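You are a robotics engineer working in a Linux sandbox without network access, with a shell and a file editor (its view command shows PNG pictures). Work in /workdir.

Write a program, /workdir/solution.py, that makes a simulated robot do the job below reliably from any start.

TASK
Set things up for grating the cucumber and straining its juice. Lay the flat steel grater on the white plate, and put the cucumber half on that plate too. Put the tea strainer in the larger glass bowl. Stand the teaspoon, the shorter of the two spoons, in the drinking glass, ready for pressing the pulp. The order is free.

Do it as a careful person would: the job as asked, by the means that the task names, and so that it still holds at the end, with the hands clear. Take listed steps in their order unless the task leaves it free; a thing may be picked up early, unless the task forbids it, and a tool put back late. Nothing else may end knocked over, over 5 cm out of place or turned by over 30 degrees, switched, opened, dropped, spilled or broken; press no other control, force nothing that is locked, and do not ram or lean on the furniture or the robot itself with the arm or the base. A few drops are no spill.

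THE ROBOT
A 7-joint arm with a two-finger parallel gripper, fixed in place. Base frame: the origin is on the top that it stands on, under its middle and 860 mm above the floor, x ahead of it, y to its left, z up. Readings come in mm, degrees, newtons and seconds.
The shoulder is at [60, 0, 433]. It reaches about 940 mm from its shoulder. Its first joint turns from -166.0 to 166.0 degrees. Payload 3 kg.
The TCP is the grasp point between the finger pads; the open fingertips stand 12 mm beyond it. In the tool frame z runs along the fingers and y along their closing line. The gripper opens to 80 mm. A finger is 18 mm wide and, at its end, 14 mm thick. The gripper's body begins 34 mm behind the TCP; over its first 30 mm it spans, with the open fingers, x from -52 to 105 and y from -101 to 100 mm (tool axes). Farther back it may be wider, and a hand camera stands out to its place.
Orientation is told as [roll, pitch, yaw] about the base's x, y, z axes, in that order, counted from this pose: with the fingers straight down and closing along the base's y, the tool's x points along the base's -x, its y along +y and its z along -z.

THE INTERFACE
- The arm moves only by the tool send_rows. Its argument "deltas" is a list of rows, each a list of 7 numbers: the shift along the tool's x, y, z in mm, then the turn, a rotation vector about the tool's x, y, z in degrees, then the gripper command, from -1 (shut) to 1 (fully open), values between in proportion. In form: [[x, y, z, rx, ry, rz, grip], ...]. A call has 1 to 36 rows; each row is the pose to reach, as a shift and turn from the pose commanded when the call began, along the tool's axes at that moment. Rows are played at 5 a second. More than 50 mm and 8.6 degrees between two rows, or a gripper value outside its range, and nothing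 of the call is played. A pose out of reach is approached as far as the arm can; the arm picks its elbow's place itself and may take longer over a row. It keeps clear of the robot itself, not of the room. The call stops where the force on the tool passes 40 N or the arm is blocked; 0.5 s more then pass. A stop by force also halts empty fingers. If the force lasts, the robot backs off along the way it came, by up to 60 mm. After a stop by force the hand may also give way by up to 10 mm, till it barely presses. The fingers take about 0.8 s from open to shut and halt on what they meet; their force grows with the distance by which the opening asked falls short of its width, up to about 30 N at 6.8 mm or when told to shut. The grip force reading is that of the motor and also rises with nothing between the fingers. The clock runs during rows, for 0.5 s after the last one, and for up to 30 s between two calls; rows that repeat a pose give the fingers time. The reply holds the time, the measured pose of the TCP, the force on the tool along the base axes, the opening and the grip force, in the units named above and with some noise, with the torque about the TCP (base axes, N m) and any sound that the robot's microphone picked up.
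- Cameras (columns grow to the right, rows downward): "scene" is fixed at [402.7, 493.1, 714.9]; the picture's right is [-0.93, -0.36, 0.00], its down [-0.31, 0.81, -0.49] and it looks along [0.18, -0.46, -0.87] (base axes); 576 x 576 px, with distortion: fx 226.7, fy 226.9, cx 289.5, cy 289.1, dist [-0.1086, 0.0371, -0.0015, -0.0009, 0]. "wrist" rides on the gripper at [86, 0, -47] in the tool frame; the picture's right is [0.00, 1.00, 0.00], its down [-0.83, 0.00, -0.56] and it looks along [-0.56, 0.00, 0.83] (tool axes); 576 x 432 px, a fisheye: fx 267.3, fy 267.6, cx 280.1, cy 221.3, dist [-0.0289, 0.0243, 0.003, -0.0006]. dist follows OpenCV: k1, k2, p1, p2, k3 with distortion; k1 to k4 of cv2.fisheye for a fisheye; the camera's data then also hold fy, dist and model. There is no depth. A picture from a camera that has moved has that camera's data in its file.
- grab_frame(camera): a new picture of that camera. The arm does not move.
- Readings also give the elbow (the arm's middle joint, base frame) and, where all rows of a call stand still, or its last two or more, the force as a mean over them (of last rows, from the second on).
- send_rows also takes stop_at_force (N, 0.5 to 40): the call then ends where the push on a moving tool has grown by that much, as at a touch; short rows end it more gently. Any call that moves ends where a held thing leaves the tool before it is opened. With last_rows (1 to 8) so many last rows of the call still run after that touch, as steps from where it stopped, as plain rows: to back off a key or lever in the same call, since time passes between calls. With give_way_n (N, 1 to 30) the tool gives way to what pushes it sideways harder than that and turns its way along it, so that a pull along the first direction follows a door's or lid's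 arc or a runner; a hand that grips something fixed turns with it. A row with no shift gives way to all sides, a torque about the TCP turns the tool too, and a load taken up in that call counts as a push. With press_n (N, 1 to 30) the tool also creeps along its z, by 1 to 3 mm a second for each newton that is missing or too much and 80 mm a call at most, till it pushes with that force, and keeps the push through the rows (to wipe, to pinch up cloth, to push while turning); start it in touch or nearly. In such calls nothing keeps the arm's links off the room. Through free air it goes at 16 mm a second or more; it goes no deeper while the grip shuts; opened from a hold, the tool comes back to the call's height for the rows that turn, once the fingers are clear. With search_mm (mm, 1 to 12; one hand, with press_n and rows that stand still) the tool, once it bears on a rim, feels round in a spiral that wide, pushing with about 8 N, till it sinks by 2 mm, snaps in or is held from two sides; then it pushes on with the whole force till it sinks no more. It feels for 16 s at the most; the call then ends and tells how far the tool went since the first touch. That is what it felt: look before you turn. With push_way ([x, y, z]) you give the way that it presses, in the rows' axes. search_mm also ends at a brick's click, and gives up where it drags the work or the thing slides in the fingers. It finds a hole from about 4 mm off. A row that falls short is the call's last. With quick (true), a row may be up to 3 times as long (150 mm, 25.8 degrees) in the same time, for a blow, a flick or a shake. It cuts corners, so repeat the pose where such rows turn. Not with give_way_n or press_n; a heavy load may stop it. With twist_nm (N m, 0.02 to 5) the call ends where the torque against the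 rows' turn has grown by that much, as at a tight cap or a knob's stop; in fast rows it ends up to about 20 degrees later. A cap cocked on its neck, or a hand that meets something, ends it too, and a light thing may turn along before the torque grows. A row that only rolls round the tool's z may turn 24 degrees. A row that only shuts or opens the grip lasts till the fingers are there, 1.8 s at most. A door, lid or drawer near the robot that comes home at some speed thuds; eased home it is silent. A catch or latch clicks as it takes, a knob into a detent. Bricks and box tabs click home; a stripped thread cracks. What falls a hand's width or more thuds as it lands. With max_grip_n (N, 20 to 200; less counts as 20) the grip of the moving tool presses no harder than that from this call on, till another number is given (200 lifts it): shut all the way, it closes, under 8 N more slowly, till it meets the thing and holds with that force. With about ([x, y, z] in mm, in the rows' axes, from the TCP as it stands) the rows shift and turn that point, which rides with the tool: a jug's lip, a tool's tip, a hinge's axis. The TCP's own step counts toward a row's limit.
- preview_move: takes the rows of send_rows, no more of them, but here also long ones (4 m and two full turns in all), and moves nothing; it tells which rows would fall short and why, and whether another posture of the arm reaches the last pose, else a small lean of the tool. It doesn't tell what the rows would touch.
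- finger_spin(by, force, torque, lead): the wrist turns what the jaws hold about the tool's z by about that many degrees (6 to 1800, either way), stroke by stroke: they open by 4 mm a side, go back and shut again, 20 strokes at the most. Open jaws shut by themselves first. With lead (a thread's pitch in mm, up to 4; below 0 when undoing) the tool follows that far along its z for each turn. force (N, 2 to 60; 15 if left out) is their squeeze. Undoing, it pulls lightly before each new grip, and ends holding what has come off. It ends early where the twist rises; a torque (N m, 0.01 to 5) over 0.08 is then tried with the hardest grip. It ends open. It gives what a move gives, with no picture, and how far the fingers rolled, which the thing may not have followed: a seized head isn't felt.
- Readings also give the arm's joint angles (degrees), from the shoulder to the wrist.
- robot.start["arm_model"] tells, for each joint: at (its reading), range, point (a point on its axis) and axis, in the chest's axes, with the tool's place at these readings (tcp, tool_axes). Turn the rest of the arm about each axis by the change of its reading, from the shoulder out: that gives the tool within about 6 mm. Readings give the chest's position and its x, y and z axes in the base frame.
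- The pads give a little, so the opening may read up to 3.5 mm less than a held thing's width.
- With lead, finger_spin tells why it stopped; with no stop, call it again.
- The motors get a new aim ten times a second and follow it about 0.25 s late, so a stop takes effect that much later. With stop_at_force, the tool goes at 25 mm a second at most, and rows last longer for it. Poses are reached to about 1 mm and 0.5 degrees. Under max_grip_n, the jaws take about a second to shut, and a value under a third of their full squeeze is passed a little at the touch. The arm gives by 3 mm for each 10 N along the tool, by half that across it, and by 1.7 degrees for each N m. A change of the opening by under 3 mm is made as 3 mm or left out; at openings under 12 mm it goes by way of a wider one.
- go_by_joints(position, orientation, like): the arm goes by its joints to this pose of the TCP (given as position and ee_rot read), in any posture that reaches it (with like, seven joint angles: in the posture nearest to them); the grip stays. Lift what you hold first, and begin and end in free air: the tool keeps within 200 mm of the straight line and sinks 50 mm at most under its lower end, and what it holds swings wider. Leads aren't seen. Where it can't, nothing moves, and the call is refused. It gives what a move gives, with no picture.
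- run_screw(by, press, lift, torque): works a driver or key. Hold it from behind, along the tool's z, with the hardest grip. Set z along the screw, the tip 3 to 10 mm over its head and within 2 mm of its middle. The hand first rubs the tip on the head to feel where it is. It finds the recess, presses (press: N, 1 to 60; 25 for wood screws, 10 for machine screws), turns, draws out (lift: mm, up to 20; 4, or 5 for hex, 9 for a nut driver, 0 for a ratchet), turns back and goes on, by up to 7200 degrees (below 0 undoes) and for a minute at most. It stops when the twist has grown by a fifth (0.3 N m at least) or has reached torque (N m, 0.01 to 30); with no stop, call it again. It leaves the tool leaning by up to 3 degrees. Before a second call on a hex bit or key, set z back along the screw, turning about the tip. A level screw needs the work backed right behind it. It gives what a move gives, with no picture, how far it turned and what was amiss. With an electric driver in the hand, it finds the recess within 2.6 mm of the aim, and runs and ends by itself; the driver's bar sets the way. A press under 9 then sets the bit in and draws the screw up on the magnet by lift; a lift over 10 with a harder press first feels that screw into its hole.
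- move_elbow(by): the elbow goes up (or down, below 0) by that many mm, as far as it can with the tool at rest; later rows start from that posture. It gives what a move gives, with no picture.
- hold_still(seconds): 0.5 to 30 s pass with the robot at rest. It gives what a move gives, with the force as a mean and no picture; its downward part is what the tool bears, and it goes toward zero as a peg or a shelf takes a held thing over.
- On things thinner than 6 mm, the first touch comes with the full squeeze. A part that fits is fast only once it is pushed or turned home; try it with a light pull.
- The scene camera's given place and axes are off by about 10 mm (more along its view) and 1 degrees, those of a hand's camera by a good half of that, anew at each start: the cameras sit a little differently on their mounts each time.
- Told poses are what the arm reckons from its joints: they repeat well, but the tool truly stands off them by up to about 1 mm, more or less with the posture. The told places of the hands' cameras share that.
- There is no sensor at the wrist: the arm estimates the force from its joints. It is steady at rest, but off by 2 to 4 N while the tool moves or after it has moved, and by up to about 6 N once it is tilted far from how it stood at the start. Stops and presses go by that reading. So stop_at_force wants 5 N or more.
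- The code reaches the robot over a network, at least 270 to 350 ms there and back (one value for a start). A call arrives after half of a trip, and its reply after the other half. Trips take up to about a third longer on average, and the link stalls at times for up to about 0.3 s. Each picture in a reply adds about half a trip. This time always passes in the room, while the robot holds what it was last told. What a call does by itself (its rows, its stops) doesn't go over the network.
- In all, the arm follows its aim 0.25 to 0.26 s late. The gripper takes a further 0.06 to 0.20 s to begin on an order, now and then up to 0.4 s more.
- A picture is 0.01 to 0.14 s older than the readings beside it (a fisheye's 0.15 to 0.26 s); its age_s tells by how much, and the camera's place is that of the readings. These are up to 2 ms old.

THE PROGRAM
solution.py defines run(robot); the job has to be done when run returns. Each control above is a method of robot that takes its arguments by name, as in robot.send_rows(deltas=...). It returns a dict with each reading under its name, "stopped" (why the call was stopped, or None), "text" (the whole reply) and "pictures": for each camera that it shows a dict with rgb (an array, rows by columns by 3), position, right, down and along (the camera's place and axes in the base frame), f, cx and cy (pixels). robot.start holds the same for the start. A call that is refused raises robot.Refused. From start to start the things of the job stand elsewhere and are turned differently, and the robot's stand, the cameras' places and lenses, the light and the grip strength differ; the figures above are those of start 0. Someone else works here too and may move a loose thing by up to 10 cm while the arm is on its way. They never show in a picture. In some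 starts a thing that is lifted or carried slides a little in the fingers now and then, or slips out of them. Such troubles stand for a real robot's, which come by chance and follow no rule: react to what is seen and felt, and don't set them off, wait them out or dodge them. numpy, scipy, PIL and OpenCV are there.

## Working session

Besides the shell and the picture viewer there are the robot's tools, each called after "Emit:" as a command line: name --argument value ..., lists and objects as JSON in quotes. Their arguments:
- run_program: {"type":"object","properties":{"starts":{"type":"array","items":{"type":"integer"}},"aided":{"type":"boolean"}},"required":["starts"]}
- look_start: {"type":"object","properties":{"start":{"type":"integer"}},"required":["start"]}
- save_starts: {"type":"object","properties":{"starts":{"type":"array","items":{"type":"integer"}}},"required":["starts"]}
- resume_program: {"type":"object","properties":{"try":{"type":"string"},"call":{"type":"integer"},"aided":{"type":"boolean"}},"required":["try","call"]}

Start 0 reads:
t: 0.0
position: [451.4, -178.3, 374.0]
ee_rot: [0.0, 0.0, 0.0]
wrist_force: [0.0, 0.0, 0.0]
moment: [0.0, 0.0, 0.0]
width: 80.0
grip_force: 0.1
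joint angles: [5.0, -18.3, -29.1, 145.0, -11.2, 51.7, -15.8]
elbow: [33.0, -43.1, 755.9]
chest position: [-0.1, 0.0, 433.1]
chest axes: [[1.0, 0.0, 0.0], [0.0, 1.0, 0.0], [0.0, 0.0, 1.0]]
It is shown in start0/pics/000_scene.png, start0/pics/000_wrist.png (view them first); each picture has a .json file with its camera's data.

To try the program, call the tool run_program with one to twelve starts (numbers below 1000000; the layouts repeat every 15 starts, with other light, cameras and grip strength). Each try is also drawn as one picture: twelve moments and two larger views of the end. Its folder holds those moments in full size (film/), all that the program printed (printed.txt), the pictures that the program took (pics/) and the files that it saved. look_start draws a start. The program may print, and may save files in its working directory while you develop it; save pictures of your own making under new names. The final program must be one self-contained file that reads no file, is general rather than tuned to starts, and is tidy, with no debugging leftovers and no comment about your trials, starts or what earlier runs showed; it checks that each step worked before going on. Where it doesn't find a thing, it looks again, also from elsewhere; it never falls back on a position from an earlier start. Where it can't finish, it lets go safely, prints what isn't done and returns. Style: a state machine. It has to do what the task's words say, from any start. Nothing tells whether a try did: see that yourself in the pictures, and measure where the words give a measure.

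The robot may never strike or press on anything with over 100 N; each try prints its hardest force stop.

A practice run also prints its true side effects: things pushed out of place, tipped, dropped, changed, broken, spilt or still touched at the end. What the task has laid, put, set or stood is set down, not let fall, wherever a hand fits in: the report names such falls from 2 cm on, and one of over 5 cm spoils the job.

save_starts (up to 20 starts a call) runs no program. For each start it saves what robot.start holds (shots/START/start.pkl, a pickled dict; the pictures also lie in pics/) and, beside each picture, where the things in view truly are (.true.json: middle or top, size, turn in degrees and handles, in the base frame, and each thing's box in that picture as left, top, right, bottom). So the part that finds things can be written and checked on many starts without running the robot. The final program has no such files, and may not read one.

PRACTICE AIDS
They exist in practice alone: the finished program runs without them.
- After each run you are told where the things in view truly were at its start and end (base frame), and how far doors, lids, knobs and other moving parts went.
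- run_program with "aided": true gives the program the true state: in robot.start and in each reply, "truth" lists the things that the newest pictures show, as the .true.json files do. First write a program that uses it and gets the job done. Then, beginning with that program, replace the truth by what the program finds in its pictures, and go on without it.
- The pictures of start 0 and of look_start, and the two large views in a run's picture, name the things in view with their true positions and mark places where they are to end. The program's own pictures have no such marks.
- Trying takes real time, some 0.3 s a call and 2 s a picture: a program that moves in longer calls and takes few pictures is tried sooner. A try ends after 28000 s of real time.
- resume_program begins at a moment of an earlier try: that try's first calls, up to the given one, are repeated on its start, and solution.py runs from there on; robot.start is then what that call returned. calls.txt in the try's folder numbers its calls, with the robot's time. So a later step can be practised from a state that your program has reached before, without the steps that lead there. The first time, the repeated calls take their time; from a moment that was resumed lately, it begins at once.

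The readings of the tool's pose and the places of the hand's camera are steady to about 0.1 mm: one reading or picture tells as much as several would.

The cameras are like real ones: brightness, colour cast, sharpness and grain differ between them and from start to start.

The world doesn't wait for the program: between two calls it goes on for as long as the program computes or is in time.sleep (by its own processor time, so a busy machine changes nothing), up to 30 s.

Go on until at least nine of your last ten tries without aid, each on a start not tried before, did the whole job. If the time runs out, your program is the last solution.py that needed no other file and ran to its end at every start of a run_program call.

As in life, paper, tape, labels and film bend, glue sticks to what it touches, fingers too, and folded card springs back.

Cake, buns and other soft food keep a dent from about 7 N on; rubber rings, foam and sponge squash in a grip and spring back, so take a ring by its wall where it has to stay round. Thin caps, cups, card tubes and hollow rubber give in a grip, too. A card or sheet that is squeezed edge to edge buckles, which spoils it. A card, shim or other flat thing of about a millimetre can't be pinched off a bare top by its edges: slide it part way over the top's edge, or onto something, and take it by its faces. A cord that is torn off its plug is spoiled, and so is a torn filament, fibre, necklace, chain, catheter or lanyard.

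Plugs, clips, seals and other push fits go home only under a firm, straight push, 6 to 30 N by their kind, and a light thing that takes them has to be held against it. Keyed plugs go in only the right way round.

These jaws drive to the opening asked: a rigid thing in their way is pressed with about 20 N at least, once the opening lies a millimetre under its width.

```bash
cd /workdir; ls -laR . | head -50; cat start0/pics/*.json; nproc; free -g; python3 -c "import sys, numpy, scipy, cv2, PIL; print(sys.version, numpy.__version__, scipy.__version__, cv2.__version__, PIL.__version__)"; pip list 2>/dev/null
```

```text
.:
total 16
drwxr-xr-x  4 agent agent 4096 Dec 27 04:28 .
drwxr-xr-x 22 root  root  4096 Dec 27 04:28 ..
drwxr-xr-x  2 agent agent 4096 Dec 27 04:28 pics
drwxr-xr-x  3 agent agent 4096 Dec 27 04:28 start0

./pics:
total 8
drwxr-xr-x 2 agent agent 4096 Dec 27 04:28 .
drwxr-xr-x 4 agent agent 4096 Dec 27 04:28 ..

./start0:
total 12
drwxr-xr-x 3 agent agent 4096 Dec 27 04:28 .
drwxr-xr-x 4 agent agent 4096 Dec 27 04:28 ..
drwxr-xr-x 2 agent agent 4096 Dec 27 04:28 pics

./start0/pics:
total 772
drwxr-xr-x 2 agent agent   4096 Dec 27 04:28 .
drwxr-xr-x 3 agent agent   4096 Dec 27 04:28 ..
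-rw-r--r-- 1 agent agent    275 Jan  1  1970 000_scene.json
-rw-r--r-- 1 agent agent 389324 Jan  1  1970 000_scene.png
-rw-r--r-- 1 agent agent    271 Jan  1  1970 000_wrist.json
-rw-r--r-- 1 agent agent 377427 Jan  1  1970 000_wrist.png
{"position": [402.7, 493.1, 714.9], "right": [-0.9343, -0.3566, 0.0], "down": [-0.3101, 0.8125, -0.4937], "along": [0.176, -0.4612, -0.8696], "f": 226.7, "cx": 289.5, "cy": 289.1, "fy": 226.9, "dist": [-0.1086, 0.0371, -0.0015, -0.0009, 0], "model": "radial", "age_s": 0.031}{"position": [365.6, -178.4, 421.2], "right": [-0.0002, 1.0, -0.0008], "down": [0.8266, 0.0007, 0.5627], "along": [0.5627, -0.0005, -0.8266], "f": 267.3, "cx": 280.1, "cy": 221.3, "fy": 267.6, "dist": [-0.0289, 0.0243, 0.003, -0.0006], "model": "fisheye", "age_s": 0.201}2
               total        used        free      shared  buff/cache   available
Mem:               3           0           3           0           0           3
Swap:              0           0           0
3.13.15 (main, Aug  5 2026, 12:25:43) [GCC 15.3.0] 2.3.5 1.16.1 4.12.0 12.3.0
```

View /workdir/start0/pics/000_scene.png

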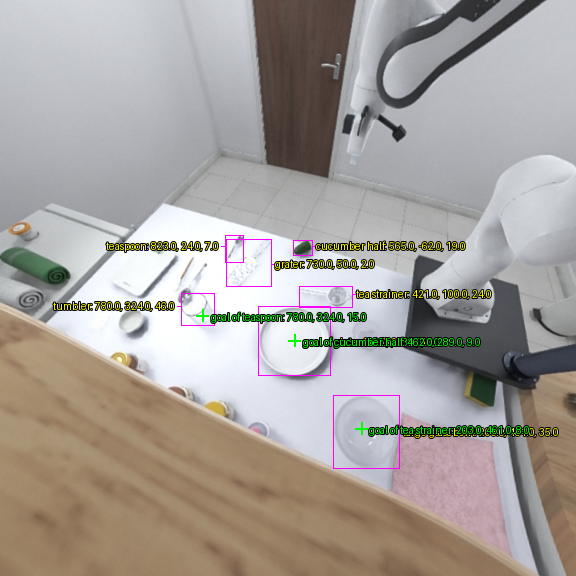

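View /workdir/start0/pics/000_wrist.png

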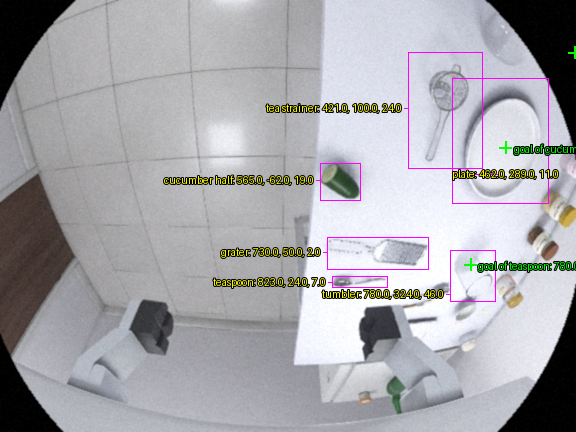

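Emit:
save_starts --starts '[0,1,2,3,4,5,6,7,8,9,10,11,12,13,14]'

```text
shots/0: start.pkl, pics/000_scene.true.json, pics/000_wrist.true.json
shots/1: start.pkl, pics/000_scene.true.json, pics/000_wrist.true.json
shots/2: start.pkl, pics/000_scene.true.json, pics/000_wrist.true.json
shots/3: start.pkl, pics/000_scene.true.json, pics/000_wrist.true.json
shots/4: start.pkl, pics/000_scene.true.json, pics/000_wrist.true.json
shots/5: start.pkl, pics/000_scene.true.json, pics/000_wrist.true.json
shots/6: start.pkl, pics/000_scene.true.json, pics/000_wrist.true.json
shots/7: start.pkl, pics/000_scene.true.json, pics/000_wrist.true.json
shots/8: start.pkl, pics/000_scene.true.json, pics/000_wrist.true.json
shots/9: start.pkl, pics/000_scene.true.json, pics/000_wrist.true.json
shots/10: start.pkl, pics/000_scene.true.json, pics/000_wrist.true.json
shots/11: start.pkl, pics/000_scene.true.json, pics/000_wrist.true.json
shots/12: start.pkl, pics/000_scene.true.json, pics/000_wrist.true.json
shots/13: start.pkl, pics/000_scene.true.json, pics/000_wrist.true.json
shots/14: start.pkl, pics/000_scene.true.json, pics/000_wrist.true.json
```

```bash
cd /workdir; ls -R shots/0; cat shots/0/pics/000_scene.true.json; echo; cat shots/0/pics/000_wrist.true.json; python3 -c "
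import pickle
s=pickle.load(open('shots/0/start.pkl','rb'))
for k,v in s.items():
    if k!='pictures': print(k,':',v)
for c,p in s['pictures'].items():
    print(c,{k:(v if k!='rgb' else v.shape) for k,v in p.items()})
"
```

```text
shots/0:
pics
start.pkl

shots/0/pics:
000_scene.json
000_scene.png
000_scene.true.json
000_wrist.json
000_wrist.png
000_wrist.true.json
{"time_s": 0.0, "things": [{"name": "grater", "centre": [730.0, 50.0, 2.0], "size": [69.0, 249.0, 6.0], "yaw": -9.0, "tilt": 0, "foot_top_z": [-1.0, 5.0], "box": [226, 239, 271, 286]}, {"name": "plate", "centre": [462.0, 289.0, 11.0], "size": [223.0, 223.0, 22.0], "yaw": -168.0, "tilt": 0, "foot_top_z": [0.0, 22.0], "box": [258, 306, 330, 375]}, {"name": "cucumber half", "centre": [565.0, -62.0, 19.0], "size": [71.0, 41.0, 41.0], "yaw": -127.0, "tilt": 3, "foot_top_z": [-3.0, 42.0], "box": [293, 240, 312, 255]}, {"name": "tea strainer", "centre": [421.0, 100.0, 24.0], "size": [184.0, 65.0, 47.0], "yaw": -177.0, "tilt": 0, "foot_top_z": [0.0, 47.0], "handles": [[461.0, 102.0, 14.0]], "box": [299, 286, 352, 307]}, {"name": "large glass bowl", "centre": [203.0, 461.0, 35.0], "size": [160.0, 158.0, 69.0], "yaw": -5.0, "tilt": 0, "foot_top_z": [0.0, 69.0], "box": [333, 395, 399, 468]}, {"name": "teaspoon", "centre": [823.0, 24.0, 7.0], "size": [140.0, 29.0, 14.0], "yaw": -89.0, "tilt": 0, "foot_top_z": [0.0, 14.0], "handles": [[823.0, 43.0, 7.0]], "box": [225, 235, 243, 262]}, {"name": "tumbler", "centre": [780.0, 324.0, 46.0], "size": [80.0, 78.0, 92.0], "yaw": -42.0, "tilt": 0, "foot_top_z": [0.0, 92.0], "box": [181, 293, 214, 325]}]}
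{"time_s": 0.0, "things": [{"name": "grater", "centre": [730.0, 50.0, 2.0], "size": [69.0, 249.0, 6.0], "yaw": -9.0, "tilt": 0, "foot_top_z": [-1.0, 5.0], "box": [327, 237, 428, 269]}, {"name": "plate", "centre": [462.0, 289.0, 11.0], "size": [223.0, 223.0, 22.0], "yaw": -168.0, "tilt": 0, "foot_top_z": [0.0, 22.0], "box": [452, 78, 548, 203]}, {"name": "cucumber half", "centre": [565.0, -62.0, 19.0], "size": [71.0, 41.0, 41.0], "yaw": -127.0, "tilt": 3, "foot_top_z": [-3.0, 42.0], "box": [320, 163, 360, 200]}, {"name": "tea strainer", "centre": [421.0, 100.0, 24.0], "size": [184.0, 65.0, 47.0], "yaw": -177.0, "tilt": 0, "foot_top_z": [0.0, 47.0], "handles": [[461.0, 102.0, 14.0]], "box": [408, 52, 482, 168]}, {"name": "large glass bowl", "centre": [203.0, 461.0, 35.0], "size": [160.0, 158.0, 69.0], "yaw": -5.0, "tilt": 0, "foot_top_z": [0.0, 69.0]}, {"name": "teaspoon", "centre": [823.0, 24.0, 7.0], "size": [140.0, 29.0, 14.0], "yaw": -89.0, "tilt": 0, "foot_top_z": [0.0, 14.0], "handles": [[823.0, 43.0, 7.0]], "box": [332, 276, 387, 287]}, {"name": "tumbler", "centre": [780.0, 324.0, 46.0], "size": [80.0, 78.0, 92.0], "yaw": -42.0, "tilt": 0, "foot_top_z": [0.0, 92.0], "box": [450, 250, 495, 301]}]}stopped : None
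text : t: 0.0
position: [451.4, -178.3, 374.0]
ee_rot: [0.0, 0.0, 0.0]
wrist_force: [0.0, 0.0, 0.0]
moment: [0.0, 0.0, 0.0]
width: 80.0
grip_force: 0.1
joint angles: [5.0, -18.3, -29.1, 145.0, -11.2, 51.7, -15.8]
elbow: [33.0, -43.1, 755.9]
chest position: [-0.1, 0.0, 433.1]
chest axes: [[1.0, 0.0, 0.0], [0.0, 1.0, 0.0], [0.0, 0.0, 1.0]]
t : 0.0
position : [451.4, -178.3, 374.0]
ee_rot : [0.0, 0.0, 0.0]
wrist_force : [0.0, 0.0, 0.0]
moment : [0.0, 0.0, 0.0]
width : 80.0
grip_force : 0.1
joint angles : [5.0, -18.3, -29.1, 145.0, -11.2, 51.7, -15.8]
elbow : [33.0, -43.1, 755.9]
chest position : [-0.1, 0.0, 433.1]
chest axes : [[1.0, 0.0, 0.0], [0.0, 1.0, 0.0], [0.0, 0.0, 1.0]]
arm_model : {'at': [5.05, -18.31, -29.15, 144.97, -11.24, 51.69, -15.8], 'range': [[-164.0, 164.0], [-99.0, 99.0], [-164.0, 164.0], [6.0, 174.0], [-164.0, 164.0], [-33.0, 179.0], [-209.0, 119.0]], 'point': [[60.0, 0.0, 0.0], [60.0, 0.0, 0.0], [-38.9, -8.7, 300.0], [32.8, -42.7, 322.7], [366.6, -154.1, 148.1], [366.6, -154.1, 148.1], [451.2, -178.1, 41.1]], 'axis': [[0.0, 0.0, 1.0], [-0.088, 0.9961, 0.0], [-0.3129, -0.0276, 0.9494], [0.3837, 0.9107, 0.153], [0.7549, -0.214, -0.6199], [0.2727, 0.9621, 0.0], [0.0, 0.0, -1.0]], 'slides': [False, False, False, False, False, False, False], 'tcp': [451.3, -178.1, -58.9], 'tool_axes': [[-1.0, 0.0004, 0.0], [0.0004, 1.0, 0.0], [0.0, 0.0, -1.0]]}
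scene {'position': array([402.7, 493.1, 714.9]), 'right': array([-0.9343, -0.3566,  0.    ]), 'down': array([-0.3101,  0.8125, -0.4937]), 'along': array([ 0.176 , -0.4612, -0.8696]), 'f': 226.7, 'cx': 289.5, 'cy': 289.1, 'fy': 226.9, 'dist': array([-0.1086,  0.0371, -0.0015, -0.0009,  0.    ]), 'model': 'radial', 'age_s': 0.031, 'rgb': (576, 576, 3)}
wrist {'position': array([ 365.6, -178.4,  421.2]), 'right': array([-2.e-04,  1.e+00, -8.e-04]), 'down': array([8.266e-01, 7.000e-04, 5.627e-01]), 'along': array([ 5.627e-01, -5.000e-04, -8.266e-01]), 'f': 267.3, 'cx': 280.1, 'cy': 221.3, 'fy': 267.6, 'dist': array([-0.0289,  0.0243,  0.003 , -0.0006]), 'model': 'fisheye', 'age_s': 0.201, 'rgb': (432, 576, 3)}
```

```bash
cd /workdir; python3 -c "
import pickle,json
import numpy as np
for i in range(15):
    s=pickle.load(open(f'shots/{i}/start.pkl','rb'))
    print('---',i,s['position'],s['ee_rot'],s['joint angles'], s['pictures']['scene']['position'], s['pictures']['scene']['along'], s['pictures']['scene']['f'], s['pictures']['wrist']['f'])
    for t in json.load(open(f'shots/{i}/pics/000_scene.true.json'))['things']:
        print('  ',t['name'],t['centre'],t['size'],t['yaw'],t['tilt'],t['foot_top_z'],t.get('handles',''),'' if 'box' in t else 'NOBOX')
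import cv2
for k in range(0,15,4):
    ims=[cv2.imread(f'shots/{i}/pics/000_scene.png') for i in range(k,min(k+4,15))]
    while len(ims)<4: ims.append(np.zeros_like(ims[0]))
    ims=[cv2.resize(i,None,fx=1.5,fy=1.5,interpolation=cv2.INTER_CUBIC) for i in ims]
    cv2.imwrite(f'pics/m{k}.png',np.vstack([np.hstack(ims[:2]),np.hstack(ims[2:])]))
"
```

```text
--- 0 [451.4, -178.3, 374.0] [0.0, 0.0, 0.0] [5.0, -18.3, -29.1, 145.0, -11.2, 51.7, -15.8] [402.7 493.1 714.9] [ 0.176  -0.4612 -0.8696] 226.7 267.3
   grater [730.0, 50.0, 2.0] [69.0, 249.0, 6.0] -9.0 0 [-1.0, 5.0]  
   plate [462.0, 289.0, 11.0] [223.0, 223.0, 22.0] -168.0 0 [0.0, 22.0]  
   cucumber half [565.0, -62.0, 19.0] [71.0, 41.0, 41.0] -127.0 3 [-3.0, 42.0]  
   tea strainer [421.0, 100.0, 24.0] [184.0, 65.0, 47.0] -177.0 0 [0.0, 47.0] [[461.0, 102.0, 14.0]] 
   large glass bowl [203.0, 461.0, 35.0] [160.0, 158.0, 69.0] -5.0 0 [0.0, 69.0]  
   teaspoon [823.0, 24.0, 7.0] [140.0, 29.0, 14.0] -89.0 0 [0.0, 14.0] [[823.0, 43.0, 7.0]] 
   tumbler [780.0, 324.0, 46.0] [80.0, 78.0, 92.0] -42.0 0 [0.0, 92.0]  
--- 1 [509.8, 230.7, 342.3] [0.0, 0.1, 0.0] [26.7, -0.5, 0.4, 133.3, 0.0, 47.3, 27.1] [ 397.9 -490.6  716.5] [-0.138   0.6268 -0.7669] 242.4 267.3
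   grater [863.0, 36.0, 2.0] [69.0, 249.0, 6.0] 73.0 0 [-1.0, 5.0]  
   plate [419.0, 326.0, 11.0] [223.0, 223.0, 22.0] 91.0 0 [0.0, 22.0]  
   cucumber half [501.0, 125.0, 19.0] [71.0, 41.0, 41.0] -79.0 3 [-3.0, 42.0]  
   tea strainer [412.0, -62.0, 24.0] [184.0, 65.0, 47.0] 1.0 0 [0.0, 47.0] [[372.0, -63.0, 14.0]] 
   large glass bowl [193.0, 463.0, 35.0] [160.0, 158.0, 69.0] -98.0 0 [0.0, 69.0]  
   teaspoon [734.0, 236.0, 7.0] [140.0, 29.0, 14.0] 108.0 0 [0.0, 14.0] [[740.0, 218.0, 7.0]] 
   tumbler [616.0, 393.0, 46.0] [80.0, 78.0, 92.0] -129.0 0 [0.0, 92.0]  
   small glass bowl [200.0, 266.0, 24.0] [100.0, 98.0, 49.0] 0.0 0 [0.0, 49.0]  
--- 2 [411.7, -69.5, 401.4] [0.1, 0.0, 0.0] [-10.0, -32.0, -1.2, 154.5, -0.7, 57.7, -10.6] [ 226.2 -644.1  715.7] [ 0.4144  0.3899 -0.8223] 236.2 267.3
   grater [447.0, -456.0, 2.0] [69.0, 249.0, 6.0] -40.0 0 [-1.0, 5.0]  
   plate [376.0, -210.0, 11.0] [223.0, 223.0, 22.0] -48.0 0 [0.0, 22.0]  
   cucumber half [289.0, -394.0, 19.0] [71.0, 41.0, 41.0] -165.0 3 [-3.0, 42.0]  
   tea strainer [119.0, -194.0, 24.0] [184.0, 65.0, 47.0] -148.0 0 [0.0, 47.0] [[153.0, -173.0, 14.0]] 
   large glass bowl [384.0, 155.0, 35.0] [160.0, 158.0, 69.0] -33.0 0 [0.0, 69.0]  
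   teaspoon [593.0, -571.0, 7.0] [140.0, 29.0, 14.0] -17.0 0 [0.0, 14.0] [[574.0, -566.0, 7.0]] 
   tumbler [581.0, -142.0, 46.0] [80.0, 78.0, 92.0] 2.0 0 [0.0, 92.0]  
   oil dropper bottle [634.0, 153.0, 610.0] [32.0, 32.0, 80.0] -55.0 0 [570.0, 650.0]  
   oil dropper bottle [676.0, 111.0, 610.0] [32.0, 32.0, 80.0] -49.0 0 [570.0, 650.0]  
   coffee jar [556.0, 214.0, 617.0] [62.0, 62.0, 93.0] -18.0 0 [570.0, 663.0]  
   lid [619.0, 125.0, 144.0] [28.0, 28.0, 16.0] -37.0 0 [136.0, 152.0]  
   clay mask jar [740.0, 47.0, 595.0] [64.0, 64.0, 49.0] -43.0 0 [570.0, 619.0]  
   lid [634.0, 153.0, 645.0] [24.0, 24.0, 18.0] -55.0 0 [636.0, 654.0]  
   lid [676.0, 111.0, 645.0] [24.0, 24.0, 18.0] -49.0 0 [636.0, 654.0]  
   lid [740.0, 47.0, 618.0] [72.0, 72.0, 10.0] -43.0 0 [614.0, 623.0]  
   lid [556.0, 214.0, 659.0] [53.0, 52.0, 15.0] -18.0 0 [652.0, 667.0]  
--- 3 [485.7, -24.9, 407.8] [0.1, 0.0, 0.0] [-2.8, -19.4, -0.5, 142.9, -0.1, 56.5, -3.2] [ 225.8 -492.4  716.4] [ 0.3846  0.5035 -0.7737] 249.6 267.3
   grater [859.0, -102.0, 2.0] [69.0, 249.0, 6.0] 87.0 0 [-1.0, 5.0]  
   plate [498.0, 227.0, 11.0] [223.0, 223.0, 22.0] -73.0 0 [0.0, 22.0]  
   cucumber half [559.0, -41.0, 19.0] [71.0, 41.0, 41.0] -135.0 3 [-3.0, 42.0]  
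   tea strainer [334.0, -39.0, 24.0] [184.0, 65.0, 47.0] -51.0 0 [0.0, 47.0] [[309.0, -8.0, 14.0]] 
   large glass bowl [236.0, 454.0, 35.0] [160.0, 158.0, 69.0] -104.0 0 [0.0, 69.0]  
   teaspoon [706.0, 106.0, 7.0] [140.0, 29.0, 14.0] 99.0 0 [0.0, 14.0] [[709.0, 87.0, 7.0]] 
   tumbler [703.0, 396.0, 46.0] [80.0, 78.0, 92.0] -104.0 0 [0.0, 92.0]  
--- 4 [450.1, 101.6, 374.3] [0.0, 0.0, 0.0] [12.5, -20.9, 2.1, 149.7, 1.0, 51.2, 13.8] [  57.  -492.6  716.9] [ 0.466   0.4856 -0.7396] 316.8 267.3
   grater [539.0, -511.0, 2.0] [69.0, 249.0, 6.0] -95.0 0 [-1.0, 5.0]  
   plate [455.0, -105.0, 11.0] [223.0, 223.0, 22.0] 50.0 0 [0.0, 22.0]  
   cucumber half [222.0, -332.0, 19.0] [71.0, 41.0, 41.0] 66.0 3 [-3.0, 42.0]  
   tea strainer [343.0, -278.0, 24.0] [184.0, 65.0, 47.0] -30.0 0 [0.0, 47.0] [[308.0, -257.0, 14.0]] 
   large glass bowl [519.0, 217.0, 35.0] [160.0, 158.0, 69.0] 52.0 0 [0.0, 69.0]  
   teaspoon [603.0, -260.0, 7.0] [140.0, 29.0, 14.0] 111.0 0 [0.0, 14.0] [[610.0, -278.0, 7.0]] 
   tumbler [868.0, -214.0, 46.0] [80.0, 78.0, 92.0] 70.0 0 [0.0, 92.0]  
   coffee jar [591.0, 178.0, 617.0] [62.0, 62.0, 93.0] -18.0 0 [570.0, 663.0]  
   green clay jar [546.0, 289.0, 617.0] [62.0, 62.0, 93.0] -60.0 0 [570.0, 663.0]  
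   oil dropper bottle [669.0, 118.0, 610.0] [32.0, 32.0, 80.0] -55.0 0 [570.0, 650.0]  
   oats jar [476.0, 328.0, 617.0] [62.0, 62.0, 93.0] 13.0 0 [570.0, 663.0]  
   lid [591.0, 178.0, 659.0] [53.0, 52.0, 15.0] -18.0 0 [652.0, 667.0]  
   lid [688.0, 123.0, 144.0] [28.0, 28.0, 16.0] -37.0 0 [136.0, 152.0]  
   oil dropper bottle [711.0, 75.0, 610.0] [32.0, 32.0, 80.0] -49.0 0 [570.0, 650.0]  
   lid [669.0, 118.0, 645.0] [24.0, 24.0, 18.0] -55.0 0 [636.0, 654.0]  
   lid [546.0, 289.0, 659.0] [53.0, 52.0, 15.0] -60.0 0 [652.0, 667.0]  
--- 5 [286.9, -359.8, 379.5] [-0.1, -0.1, -0.2] [-57.5, -17.4, -0.3, 145.7, 0.0, 51.6, -57.6] [  50.9 -643.9  714.3] [ 0.06    0.4082 -0.9109] 226.1 267.3
   grater [17.0, -874.0, 2.0] [69.0, 249.0, 6.0] 6.0 0 [-1.0, 5.0]  
   plate [191.0, -466.0, 11.0] [223.0, 223.0, 22.0] -14.0 0 [0.0, 22.0]  
   cucumber half [-5.0, -688.0, 19.0] [71.0, 41.0, 41.0] -115.0 3 [-3.0, 42.0]  
   tea strainer [0.0, -200.0, 24.0] [184.0, 65.0, 47.0] 0.0 0 [0.0, 47.0] [[-40.0, -200.0, 14.0]] 
   large glass bowl [494.0, -222.0, 35.0] [160.0, 158.0, 69.0] -35.0 0 [0.0, 69.0]  
   teaspoon [172.0, -748.0, 7.0] [140.0, 29.0, 14.0] -135.0 0 [0.0, 14.0] [[185.0, -734.0, 7.0]] 
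   tumbler [418.0, -532.0, 46.0] [80.0, 78.0, 92.0] 96.0 0 [0.0, 92.0]  
   lid [568.0, -450.0, 144.0] [28.0, 28.0, 16.0] -82.0 0 [136.0, 152.0]  
   small glass bowl [208.0, -250.0, 24.0] [100.0, 98.0, 49.0] -90.0 0 [0.0, 49.0]  
   rose water bottle [568.0, -450.0, 74.0] [48.0, 48.0, 148.0] -82.0 0 [0.0, 148.0]  
--- 6 [350.5, 428.8, 373.7] [0.0, 0.0, 0.0] [54.7, -1.2, 1.2, 129.0, 0.0, 52.2, 55.8] [ 222.  -637.6  719.8] [ 0.1263  0.8253 -0.5504] 323.5 267.3
   grater [711.0, 24.0, 2.0] [69.0, 249.0, 6.0] 160.0 0 [-1.0, 5.0]  
   plate [444.0, 209.0, 11.0] [223.0, 223.0, 22.0] 155.0 0 [0.0, 22.0]  
   cucumber half [585.0, -41.0, 19.0] [71.0, 41.0, 41.0] 0.0 3 [-3.0, 42.0]  
   tea strainer [317.0, -42.0, 24.0] [184.0, 65.0, 47.0] 132.0 0 [0.0, 47.0] [[344.0, -72.0, 14.0]] 
   large glass bowl [239.0, 455.0, 35.0] [160.0, 158.0, 69.0] 176.0 0 [0.0, 69.0]  
   teaspoon [775.0, 271.0, 7.0] [140.0, 29.0, 14.0] 84.0 0 [0.0, 14.0] [[773.0, 252.0, 7.0]] 
   tumbler [458.0, 514.0, 46.0] [80.0, 78.0, 92.0] 58.0 0 [0.0, 92.0]  
   coffee jar [292.0, 594.0, 617.0] [62.0, 62.0, 93.0] 27.0 0 [570.0, 663.0]  
   lid [400.0, 621.0, 144.0] [28.0, 28.0, 16.0] 8.0 0 [136.0, 152.0]  
   oil dropper bottle [450.0, 606.0, 610.0] [32.0, 32.0, 80.0] -4.0 0 [570.0, 650.0]  
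   clay mask jar [540.0, 606.0, 595.0] [64.0, 64.0, 49.0] 2.0 0 [570.0, 619.0]  
   lid [292.0, 594.0, 659.0] [53.0, 52.0, 15.0] 27.0 0 [652.0, 667.0]  
   lid [450.0, 606.0, 645.0] [24.0, 24.0, 18.0] -4.0 0 [636.0, 654.0]  
   lid [540.0, 606.0, 618.0] [72.0, 72.0, 10.0] 2.0 0 [614.0, 623.0]  
   rose water bottle [400.0, 621.0, 74.0] [48.0, 48.0, 148.0] 8.0 0 [0.0, 148.0]  
   lid [520.0, 626.0, 86.0] [58.0, 57.0, 15.0] -6.0 0 [79.0, 94.0]  
--- 7 [294.9, 307.0, 387.2] [0.0, 0.0, -0.1] [51.3, -25.3, 1.2, 151.4, 0.7, 53.9, 52.1] [ 402.8 -487.6  559.9] [ 0.1892  0.8216 -0.5378] 259.9 267.3
   grater [700.0, -16.0, 2.0] [69.0, 249.0, 6.0] 0.0 0 [-1.0, 5.0]  
   plate [500.0, 142.0, 11.0] [223.0, 223.0, 22.0] 0.0 0 [0.0, 22.0]  
   cucumber half [421.0, -30.0, 19.0] [71.0, 41.0, 41.0] 22.0 3 [-3.0, 42.0]  
   tea strainer [324.0, 99.0, 24.0] [184.0, 65.0, 47.0] -83.0 0 [0.0, 47.0] [[319.0, 139.0, 14.0]] 
   large glass bowl [172.0, 568.0, 35.0] [160.0, 158.0, 69.0] -167.0 0 [0.0, 69.0]  
   teaspoon [828.0, 2.0, 7.0] [140.0, 29.0, 14.0] 83.0 0 [0.0, 14.0] [[826.0, -17.0, 7.0]] 
   tumbler [615.0, 467.0, 46.0] [80.0, 78.0, 92.0] 72.0 0 [0.0, 92.0]  
   coffee jar [292.0, 594.0, 617.0] [62.0, 62.0, 93.0] 27.0 0 [570.0, 663.0]  
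   lid [400.0, 562.0, 144.0] [28.0, 28.0, 16.0] 8.0 0 [136.0, 152.0]  
   oil dropper bottle [390.0, 606.0, 610.0] [32.0, 32.0, 80.0] -10.0 0 [570.0, 650.0]  
   small glass bowl [200.0, 202.0, 24.0] [100.0, 98.0, 49.0] 0.0 0 [0.0, 49.0]  
   oil dropper bottle [450.0, 606.0, 610.0] [32.0, 32.0, 80.0] -4.0 0 [570.0, 650.0]  
   lid [390.0, 606.0, 645.0] [24.0, 24.0, 18.0] -10.0 0 [636.0, 654.0]  
   lid [450.0, 606.0, 645.0] [24.0, 24.0, 18.0] -4.0 0 [636.0, 654.0]  
   rose water bottle [400.0, 562.0, 74.0] [48.0, 48.0, 148.0] 8.0 0 [0.0, 148.0]  
   clay mask jar [540.0, 606.0, 595.0] [64.0, 64.0, 49.0] 2.0 0 [570.0, 619.0]  
--- 8 [483.9, 281.3, 304.4] [0.0, 0.0, 0.0] [33.2, 3.9, 0.3, 134.4, -0.1, 41.8, 33.6] [ 400.2 -639.8  716.9] [ 0.012   0.6715 -0.7409] 278.8 267.3
   grater [875.0, -39.0, 2.0] [69.0, 249.0, 6.0] -35.0 0 [-1.0, 5.0]  
   plate [557.0, 322.0, 11.0] [223.0, 223.0, 22.0] -151.0 0 [0.0, 22.0]  
   cucumber half [655.0, -117.0, 19.0] [71.0, 41.0, 41.0] 119.0 3 [-3.0, 42.0]  
   tea strainer [231.0, -54.0, 24.0] [184.0, 65.0, 47.0] -167.0 0 [0.0, 47.0] [[270.0, -45.0, 14.0]] 
   large glass bowl [272.0, 482.0, 35.0] [160.0, 158.0, 69.0] -152.0 0 [0.0, 69.0]  
   teaspoon [851.0, 197.0, 7.0] [140.0, 29.0, 14.0] 176.0 0 [0.0, 14.0] [[870.0, 196.0, 7.0]] 
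   tumbler [820.0, 437.0, 46.0] [80.0, 78.0, 92.0] 33.0 0 [0.0, 92.0]  
   lid [537.0, 550.0, 144.0] [28.0, 28.0, 16.0] 8.0 0 [136.0, 152.0]  
   small glass bowl [337.0, 190.0, 24.0] [100.0, 98.0, 49.0] 0.0 0 [0.0, 49.0]  
   rose water bottle [537.0, 550.0, 74.0] [48.0, 48.0, 148.0] 8.0 0 [0.0, 148.0]  
   lid [657.0, 555.0, 86.0] [58.0, 57.0, 15.0] -6.0 0 [79.0, 94.0]  
   oil dropper bottle [490.0, 556.0, 610.0] [32.0, 32.0, 80.0] -10.0 0 [570.0, 650.0]  
   oil dropper bottle [550.0, 556.0, 610.0] [32.0, 32.0, 80.0] -4.0 0 [570.0, 650.0]  
   coffee jar [392.0, 544.0, 617.0] [62.0, 62.0, 93.0] 27.0 0 [570.0, 663.0]  
   gram flour jar [657.0, 555.0, 45.0] [68.0, 68.0, 90.0] -6.0 0 [0.0, 90.0]  
   clay mask jar [640.0, 556.0, 595.0] [64.0, 64.0, 49.0] 2.0 0 [570.0, 619.0]  
--- 9 [416.0, 372.4, 383.5] [0.0, 0.0, 0.1] [44.9, -2.4, 1.3, 128.8, 0.1, 53.6, 46.2] [ 226.2 -638.3  720.7] [ 0.4082  0.7722 -0.4869] 276.2 267.3
   grater [690.0, 94.0, 2.0] [69.0, 249.0, 6.0] -30.0 0 [-1.0, 5.0]  
   plate [423.0, 226.0, 11.0] [223.0, 223.0, 22.0] -166.0 0 [0.0, 22.0]  
   cucumber half [547.0, 14.0, 19.0] [71.0, 41.0, 41.0] 121.0 3 [-3.0, 42.0]  
   tea strainer [368.0, -84.0, 24.0] [184.0, 65.0, 47.0] -84.0 0 [0.0, 47.0] [[364.0, -44.0, 14.0]] 
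   large glass bowl [252.0, 531.0, 35.0] [160.0, 158.0, 69.0] -68.0 0 [0.0, 69.0]  
   teaspoon [699.0, 309.0, 7.0] [140.0, 29.0, 14.0] -38.0 0 [0.0, 14.0] [[684.0, 321.0, 7.0]] 
   tumbler [676.0, 472.0, 46.0] [80.0, 78.0, 92.0] 58.0 0 [0.0, 92.0]  
   clay mask jar [540.0, 556.0, 595.0] [64.0, 64.0, 49.0] 2.0 0 [570.0, 619.0]  
   coffee jar [292.0, 544.0, 617.0] [62.0, 62.0, 93.0] 27.0 0 [570.0, 663.0]  
   lid [400.0, 570.0, 144.0] [28.0, 28.0, 16.0] 8.0 0 [136.0, 152.0]  
   lid [390.0, 556.0, 645.0] [24.0, 24.0, 18.0] -10.0 0 [636.0, 654.0]  
   lid [540.0, 556.0, 618.0] [72.0, 72.0, 10.0] 2.0 0 [614.0, 623.0]  
   lid [292.0, 544.0, 659.0] [53.0, 52.0, 15.0] 27.0 0 [652.0, 667.0]  
   lid [520.0, 575.0, 86.0] [58.0, 57.0, 15.0] -6.0 0 [79.0, 94.0]  
   rose water bottle [400.0, 570.0, 74.0] [48.0, 48.0, 148.0] 8.0 0 [0.0, 148.0]  
   bag of cotton pads [661.0, 552.0, 670.0] [120.0, 55.0, 200.0] 8.0 0 [570.0, 770.0]  
--- 10 [418.0, -258.8, 412.4] [-0.1, 0.0, 0.0] [1.5, -20.9, -35.5, 139.6, -14.1, 58.4, -24.7] [ 396.9 -642.4  715.4] [-0.2009  0.5084 -0.8373] 278.7 267.3
   grater [-32.0, -473.0, 2.0] [69.0, 249.0, 6.0] 1.0 0 [-1.0, 5.0]  
   plate [271.0, -56.0, 11.0] [223.0, 223.0, 22.0] 12.0 0 [0.0, 22.0]  
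   cucumber half [-82.0, -229.0, 19.0] [71.0, 41.0, 41.0] 73.0 3 [-3.0, 42.0]  
   tea strainer [78.0, 272.0, 24.0] [184.0, 65.0, 47.0] 9.0 0 [0.0, 47.0] [[38.0, 265.0, 14.0]] 
   large glass bowl [563.0, 161.0, 35.0] [160.0, 158.0, 69.0] -156.0 0 [0.0, 69.0]  
   teaspoon [280.0, -346.0, 7.0] [140.0, 29.0, 14.0] 74.0 0 [0.0, 14.0] [[275.0, -365.0, 7.0]] 
   tumbler [413.0, -343.0, 46.0] [80.0, 78.0, 92.0] 64.0 0 [0.0, 92.0]  
   bag of cotton pads [602.0, -261.0, 670.0] [120.0, 55.0, 200.0] -82.0 0 [570.0, 770.0]  
   clay mask jar [606.0, -140.0, 595.0] [64.0, 64.0, 49.0] -88.0 0 [570.0, 619.0]  
   lid [606.0, -140.0, 618.0] [72.0, 72.0, 10.0] -88.0 0 [614.0, 623.0]  
   oil dropper bottle [606.0, -50.0, 610.0] [32.0, 32.0, 80.0] -94.0 0 [570.0, 650.0]  
   lid [615.0, -264.0, 86.0] [58.0, 57.0, 15.0] -96.0 0 [79.0, 94.0]  
   oil dropper bottle [606.0, 10.0, 610.0] [32.0, 32.0, 80.0] -100.0 0 [570.0, 650.0]  
   lid [605.0, -149.0, 86.0] [58.0, 57.0, 15.0] -96.0 0 [79.0, 94.0]  
   lid [600.0, -29.0, 144.0] [28.0, 28.0, 16.0] -82.0 0 [136.0, 152.0]  
   lid [606.0, 10.0, 645.0] [24.0, 24.0, 18.0] -100.0 0 [636.0, 654.0]  
--- 11 [283.8, 365.8, 343.5] [0.0, 0.0, 0.0] [57.1, -13.2, 1.4, 147.5, 0.4, 45.7, 58.3] [ 405.  -640.4  717.5] [ 0.328   0.6331 -0.7011] 240.7 267.3
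   grater [842.0, -41.0, 2.0] [69.0, 249.0, 6.0] -99.0 0 [-1.0, 5.0]  
   plate [520.0, 169.0, 11.0] [223.0, 223.0, 22.0] -2.0 0 [0.0, 22.0]  
   cucumber half [462.0, -24.0, 19.0] [71.0, 41.0, 41.0] 30.0 3 [-3.0, 42.0]  
   tea strainer [264.0, -41.0, 24.0] [184.0, 65.0, 47.0] 131.0 0 [0.0, 47.0] [[291.0, -71.0, 14.0]] 
   large glass bowl [191.0, 505.0, 35.0] [160.0, 158.0, 69.0] -99.0 0 [0.0, 69.0]  
   teaspoon [772.0, 156.0, 7.0] [140.0, 29.0, 14.0] 70.0 0 [0.0, 14.0] [[765.0, 138.0, 7.0]] 
   tumbler [673.0, 400.0, 46.0] [80.0, 78.0, 92.0] -17.0 0 [0.0, 92.0]  
   lid [450.0, 517.0, 144.0] [28.0, 28.0, 16.0] 8.0 0 [136.0, 152.0]  
   coffee jar [342.0, 544.0, 617.0] [62.0, 62.0, 93.0] 27.0 0 [570.0, 663.0]  
   green clay jar [232.0, 591.0, 617.0] [62.0, 62.0, 93.0] -15.0 0 [570.0, 663.0]  
   oil dropper bottle [440.0, 556.0, 610.0] [32.0, 32.0, 80.0] -10.0 0 [570.0, 650.0]  
   oats jar [155.0, 568.0, 617.0] [62.0, 62.0, 93.0] 58.0 0 [570.0, 663.0]  
   rose water bottle [450.0, 517.0, 74.0] [48.0, 48.0, 148.0] 8.0 0 [0.0, 148.0]  
   lid [342.0, 544.0, 659.0] [53.0, 52.0, 15.0] 27.0 0 [652.0, 667.0]  
   small glass bowl [250.0, 157.0, 24.0] [100.0, 98.0, 49.0] 0.0 0 [0.0, 49.0]  
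   oil dropper bottle [500.0, 556.0, 610.0] [32.0, 32.0, 80.0] -4.0 0 [570.0, 650.0]  
--- 12 [467.5, 60.7, 331.0] [0.1, 0.0, -0.1] [6.0, -14.7, 2.6, 151.2, 1.0, 43.5, 7.8] [ 225.8 -642.5  716.2] [ 0.3836  0.4969 -0.7784] 246.8 267.3
   grater [667.0, -131.0, 2.0] [69.0, 249.0, 6.0] -131.0 0 [-1.0, 5.0]  
   plate [476.0, 208.0, 11.0] [223.0, 223.0, 22.0] 13.0 0 [0.0, 22.0]  
   cucumber half [429.0, -136.0, 19.0] [71.0, 41.0, 41.0] 160.0 3 [-3.0, 42.0]  
   tea strainer [215.0, -26.0, 24.0] [184.0, 65.0, 47.0] 68.0 0 [0.0, 47.0] [[200.0, -63.0, 14.0]] 
   large glass bowl [271.0, 445.0, 35.0] [160.0, 158.0, 69.0] -10.0 0 [0.0, 69.0]  
   teaspoon [850.0, -52.0, 7.0] [140.0, 29.0, 14.0] -95.0 0 [0.0, 14.0] [[852.0, -33.0, 7.0]] 
   tumbler [846.0, 368.0, 46.0] [80.0, 78.0, 92.0] -34.0 0 [0.0, 92.0]  
   small glass bowl [224.0, 140.0, 24.0] [100.0, 98.0, 49.0] 0.0 0 [0.0, 49.0]  
--- 13 [470.5, 117.8, 390.8] [-0.1, 0.0, 0.6] [13.9, -18.0, 2.1, 144.3, 0.7, 53.7, 15.0] [ 223.7 -636.3  723. ] [ 0.2403  0.9121 -0.3322] 235.5 267.3
   grater [786.0, -73.0, 2.0] [69.0, 249.0, 6.0] -98.0 0 [-1.0, 5.0]  
   plate [557.0, 124.0, 11.0] [223.0, 223.0, 22.0] -90.0 0 [0.0, 22.0]  
   cucumber half [393.0, -74.0, 19.0] [71.0, 41.0, 41.0] 100.0 3 [-3.0, 42.0]  
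   tea strainer [328.0, 81.0, 24.0] [184.0, 65.0, 47.0] -178.0 0 [0.0, 47.0] [[368.0, 82.0, 14.0]] 
   large glass bowl [263.0, 600.0, 35.0] [160.0, 158.0, 69.0] 123.0 0 [0.0, 69.0]  
   teaspoon [768.0, 159.0, 7.0] [140.0, 29.0, 14.0] -22.0 0 [0.0, 14.0] [[750.0, 166.0, 7.0]] 
   tumbler [625.0, 430.0, 46.0] [80.0, 78.0, 92.0] 36.0 0 [0.0, 92.0]  
   small glass bowl [250.0, 216.0, 24.0] [100.0, 98.0, 49.0] 0.0 0 [0.0, 49.0]  
--- 14 [190.2, 400.4, 342.4] [-0.1, 0.0, 0.0] [69.9, -14.4, 2.1, 148.8, 0.7, 45.6, 71.5] [ 403.  -487.3  720.6] [ 0.2023  0.8462 -0.4929] 239.5 267.3
   grater [926.0, -57.0, 2.0] [69.0, 249.0, 6.0] 81.0 0 [-1.0, 5.0]  
   plate [626.0, 180.0, 11.0] [223.0, 223.0, 22.0] 0.0 0 [0.0, 22.0]  
   cucumber half [620.0, -10.0, 19.0] [71.0, 41.0, 41.0] -26.0 3 [-3.0, 42.0]  
   tea strainer [268.0, 31.0, 24.0] [184.0, 65.0, 47.0] 63.0 0 [0.0, 47.0] [[250.0, -5.0, 14.0]] 
   large glass bowl [369.0, 442.0, 35.0] [160.0, 158.0, 69.0] 50.0 0 [0.0, 69.0]  
   teaspoon [795.0, 239.0, 7.0] [140.0, 29.0, 14.0] 107.0 0 [0.0, 14.0] [[801.0, 220.0, 7.0]] 
   tumbler [760.0, 493.0, 46.0] [80.0, 78.0, 92.0] 150.0 0 [0.0, 92.0]  
   rice flour jar [98.0, 586.0, 617.0] [62.0, 62.0, 93.0] 12.0 0 [570.0, 663.0]  
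   oats jar [205.0, 618.0, 617.0] [62.0, 62.0, 93.0] 58.0 0 [570.0, 663.0]  
   green clay jar [282.0, 641.0, 617.0] [62.0, 62.0, 93.0] -15.0 0 [570.0, 663.0]  
   lid [98.0, 586.0, 659.0] [53.0, 52.0, 15.0] 12.0 0 [652.0, 667.0]  
   small glass bowl [326.0, 240.0, 24.0] [100.0, 98.0, 49.0] 0.0 0 [0.0, 49.0]  
   coffee jar [392.0, 594.0, 617.0] [62.0, 62.0, 93.0] 27.0 0 [570.0, 663.0]  
   lid [205.0, 618.0, 659.0] [53.0, 52.0, 15.0] 58.0 0 [652.0, 667.0]  
   turmeric jar [20.0, 628.0, 617.0] [62.0, 62.0, 93.0] -34.0 0 [570.0, 663.0]  Traceback (most recent call last):
  File "<string>", line 8, in <module>
    print('  ',t['name'],t['centre'],t['size'],t['yaw'],t['tilt'],t['foot_top_z'],t.get('handles',''),'' if 'box' in t else 'NOBOX')
                                     ~^^^^^^^^
KeyError: 'size'
```

View /workdir/pics/m0.png

```text
The path /workdir/pics/m0.png does not exist. Please provide a valid path.
```

```bash
cd /workdir; python3 -c "
import pickle,json
import numpy as np
import cv2
print([t for t in json.load(open('shots/14/pics/000_scene.true.json'))['things'] if 'size' not in t])
names=set()
for i in range(15):
  for c in ('scene','wrist'):
    for t in json.load(open(f'shots/{i}/pics/000_{c}.true.json'))['things']:
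        names.add((t['name'],tuple(t.get('size',()))))
print(sorted(names))
for k in range(0,15,4):
    ims=[cv2.imread(f'shots/{i}/pics/000_scene.png') for i in range(k,min(k+4,15))]
    while len(ims)<4: ims.append(np.zeros_like(ims[0]))
    ims=[cv2.resize(i,None,fx=1.5,fy=1.5,interpolation=cv2.INTER_CUBIC) for i in ims]
    cv2.imwrite(f'pics/m{k}.png',np.vstack([np.hstack(ims[:2]),np.hstack(ims[2:])]))
"
```

```text
[{'name': 'face cloth', 'centre': [16.0, 502.0, 3.0], 'corners': [[133.0, 630.0, 4.0], [-116.0, 617.0, 4.0], [-105.0, 365.0, 4.0], [144.0, 378.0, 3.0]], 'top_z': 5.0, 'own_corners': [[-105.0, 365.0, 4.0], [144.0, 378.0, 3.0], [133.0, 630.0, 4.0], [-116.0, 617.0, 4.0]], 'lies_open': 1.0, 'box': [138, 309, 197, 351]}]
[('bag of cotton pads', (120.0, 55.0, 200.0)), ('clay mask jar', (64.0, 64.0, 49.0)), ('coffee jar', (62.0, 62.0, 93.0)), ('cucumber half', (71.0, 41.0, 41.0)), ('face cloth', ()), ('gram flour jar', (68.0, 68.0, 90.0)), ('grater', (69.0, 249.0, 6.0)), ('green clay jar', (62.0, 62.0, 93.0)), ('large glass bowl', (160.0, 158.0, 69.0)), ('lid', (24.0, 24.0, 18.0)), ('lid', (28.0, 28.0, 16.0)), ('lid', (53.0, 52.0, 15.0)), ('lid', (58.0, 57.0, 15.0)), ('lid', (72.0, 72.0, 10.0)), ('oats jar', (62.0, 62.0, 93.0)), ('oil dropper bottle', (32.0, 32.0, 80.0)), ('plate', (223.0, 223.0, 22.0)), ('rice flour jar', (62.0, 62.0, 93.0)), ('rose water bottle', (48.0, 48.0, 148.0)), ('small glass bowl', (100.0, 98.0, 49.0)), ('tea strainer', (184.0, 65.0, 47.0)), ('teaspoon', (140.0, 29.0, 14.0)), ('tumbler', (80.0, 78.0, 92.0)), ('turmeric jar', (62.0, 62.0, 93.0))]
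```

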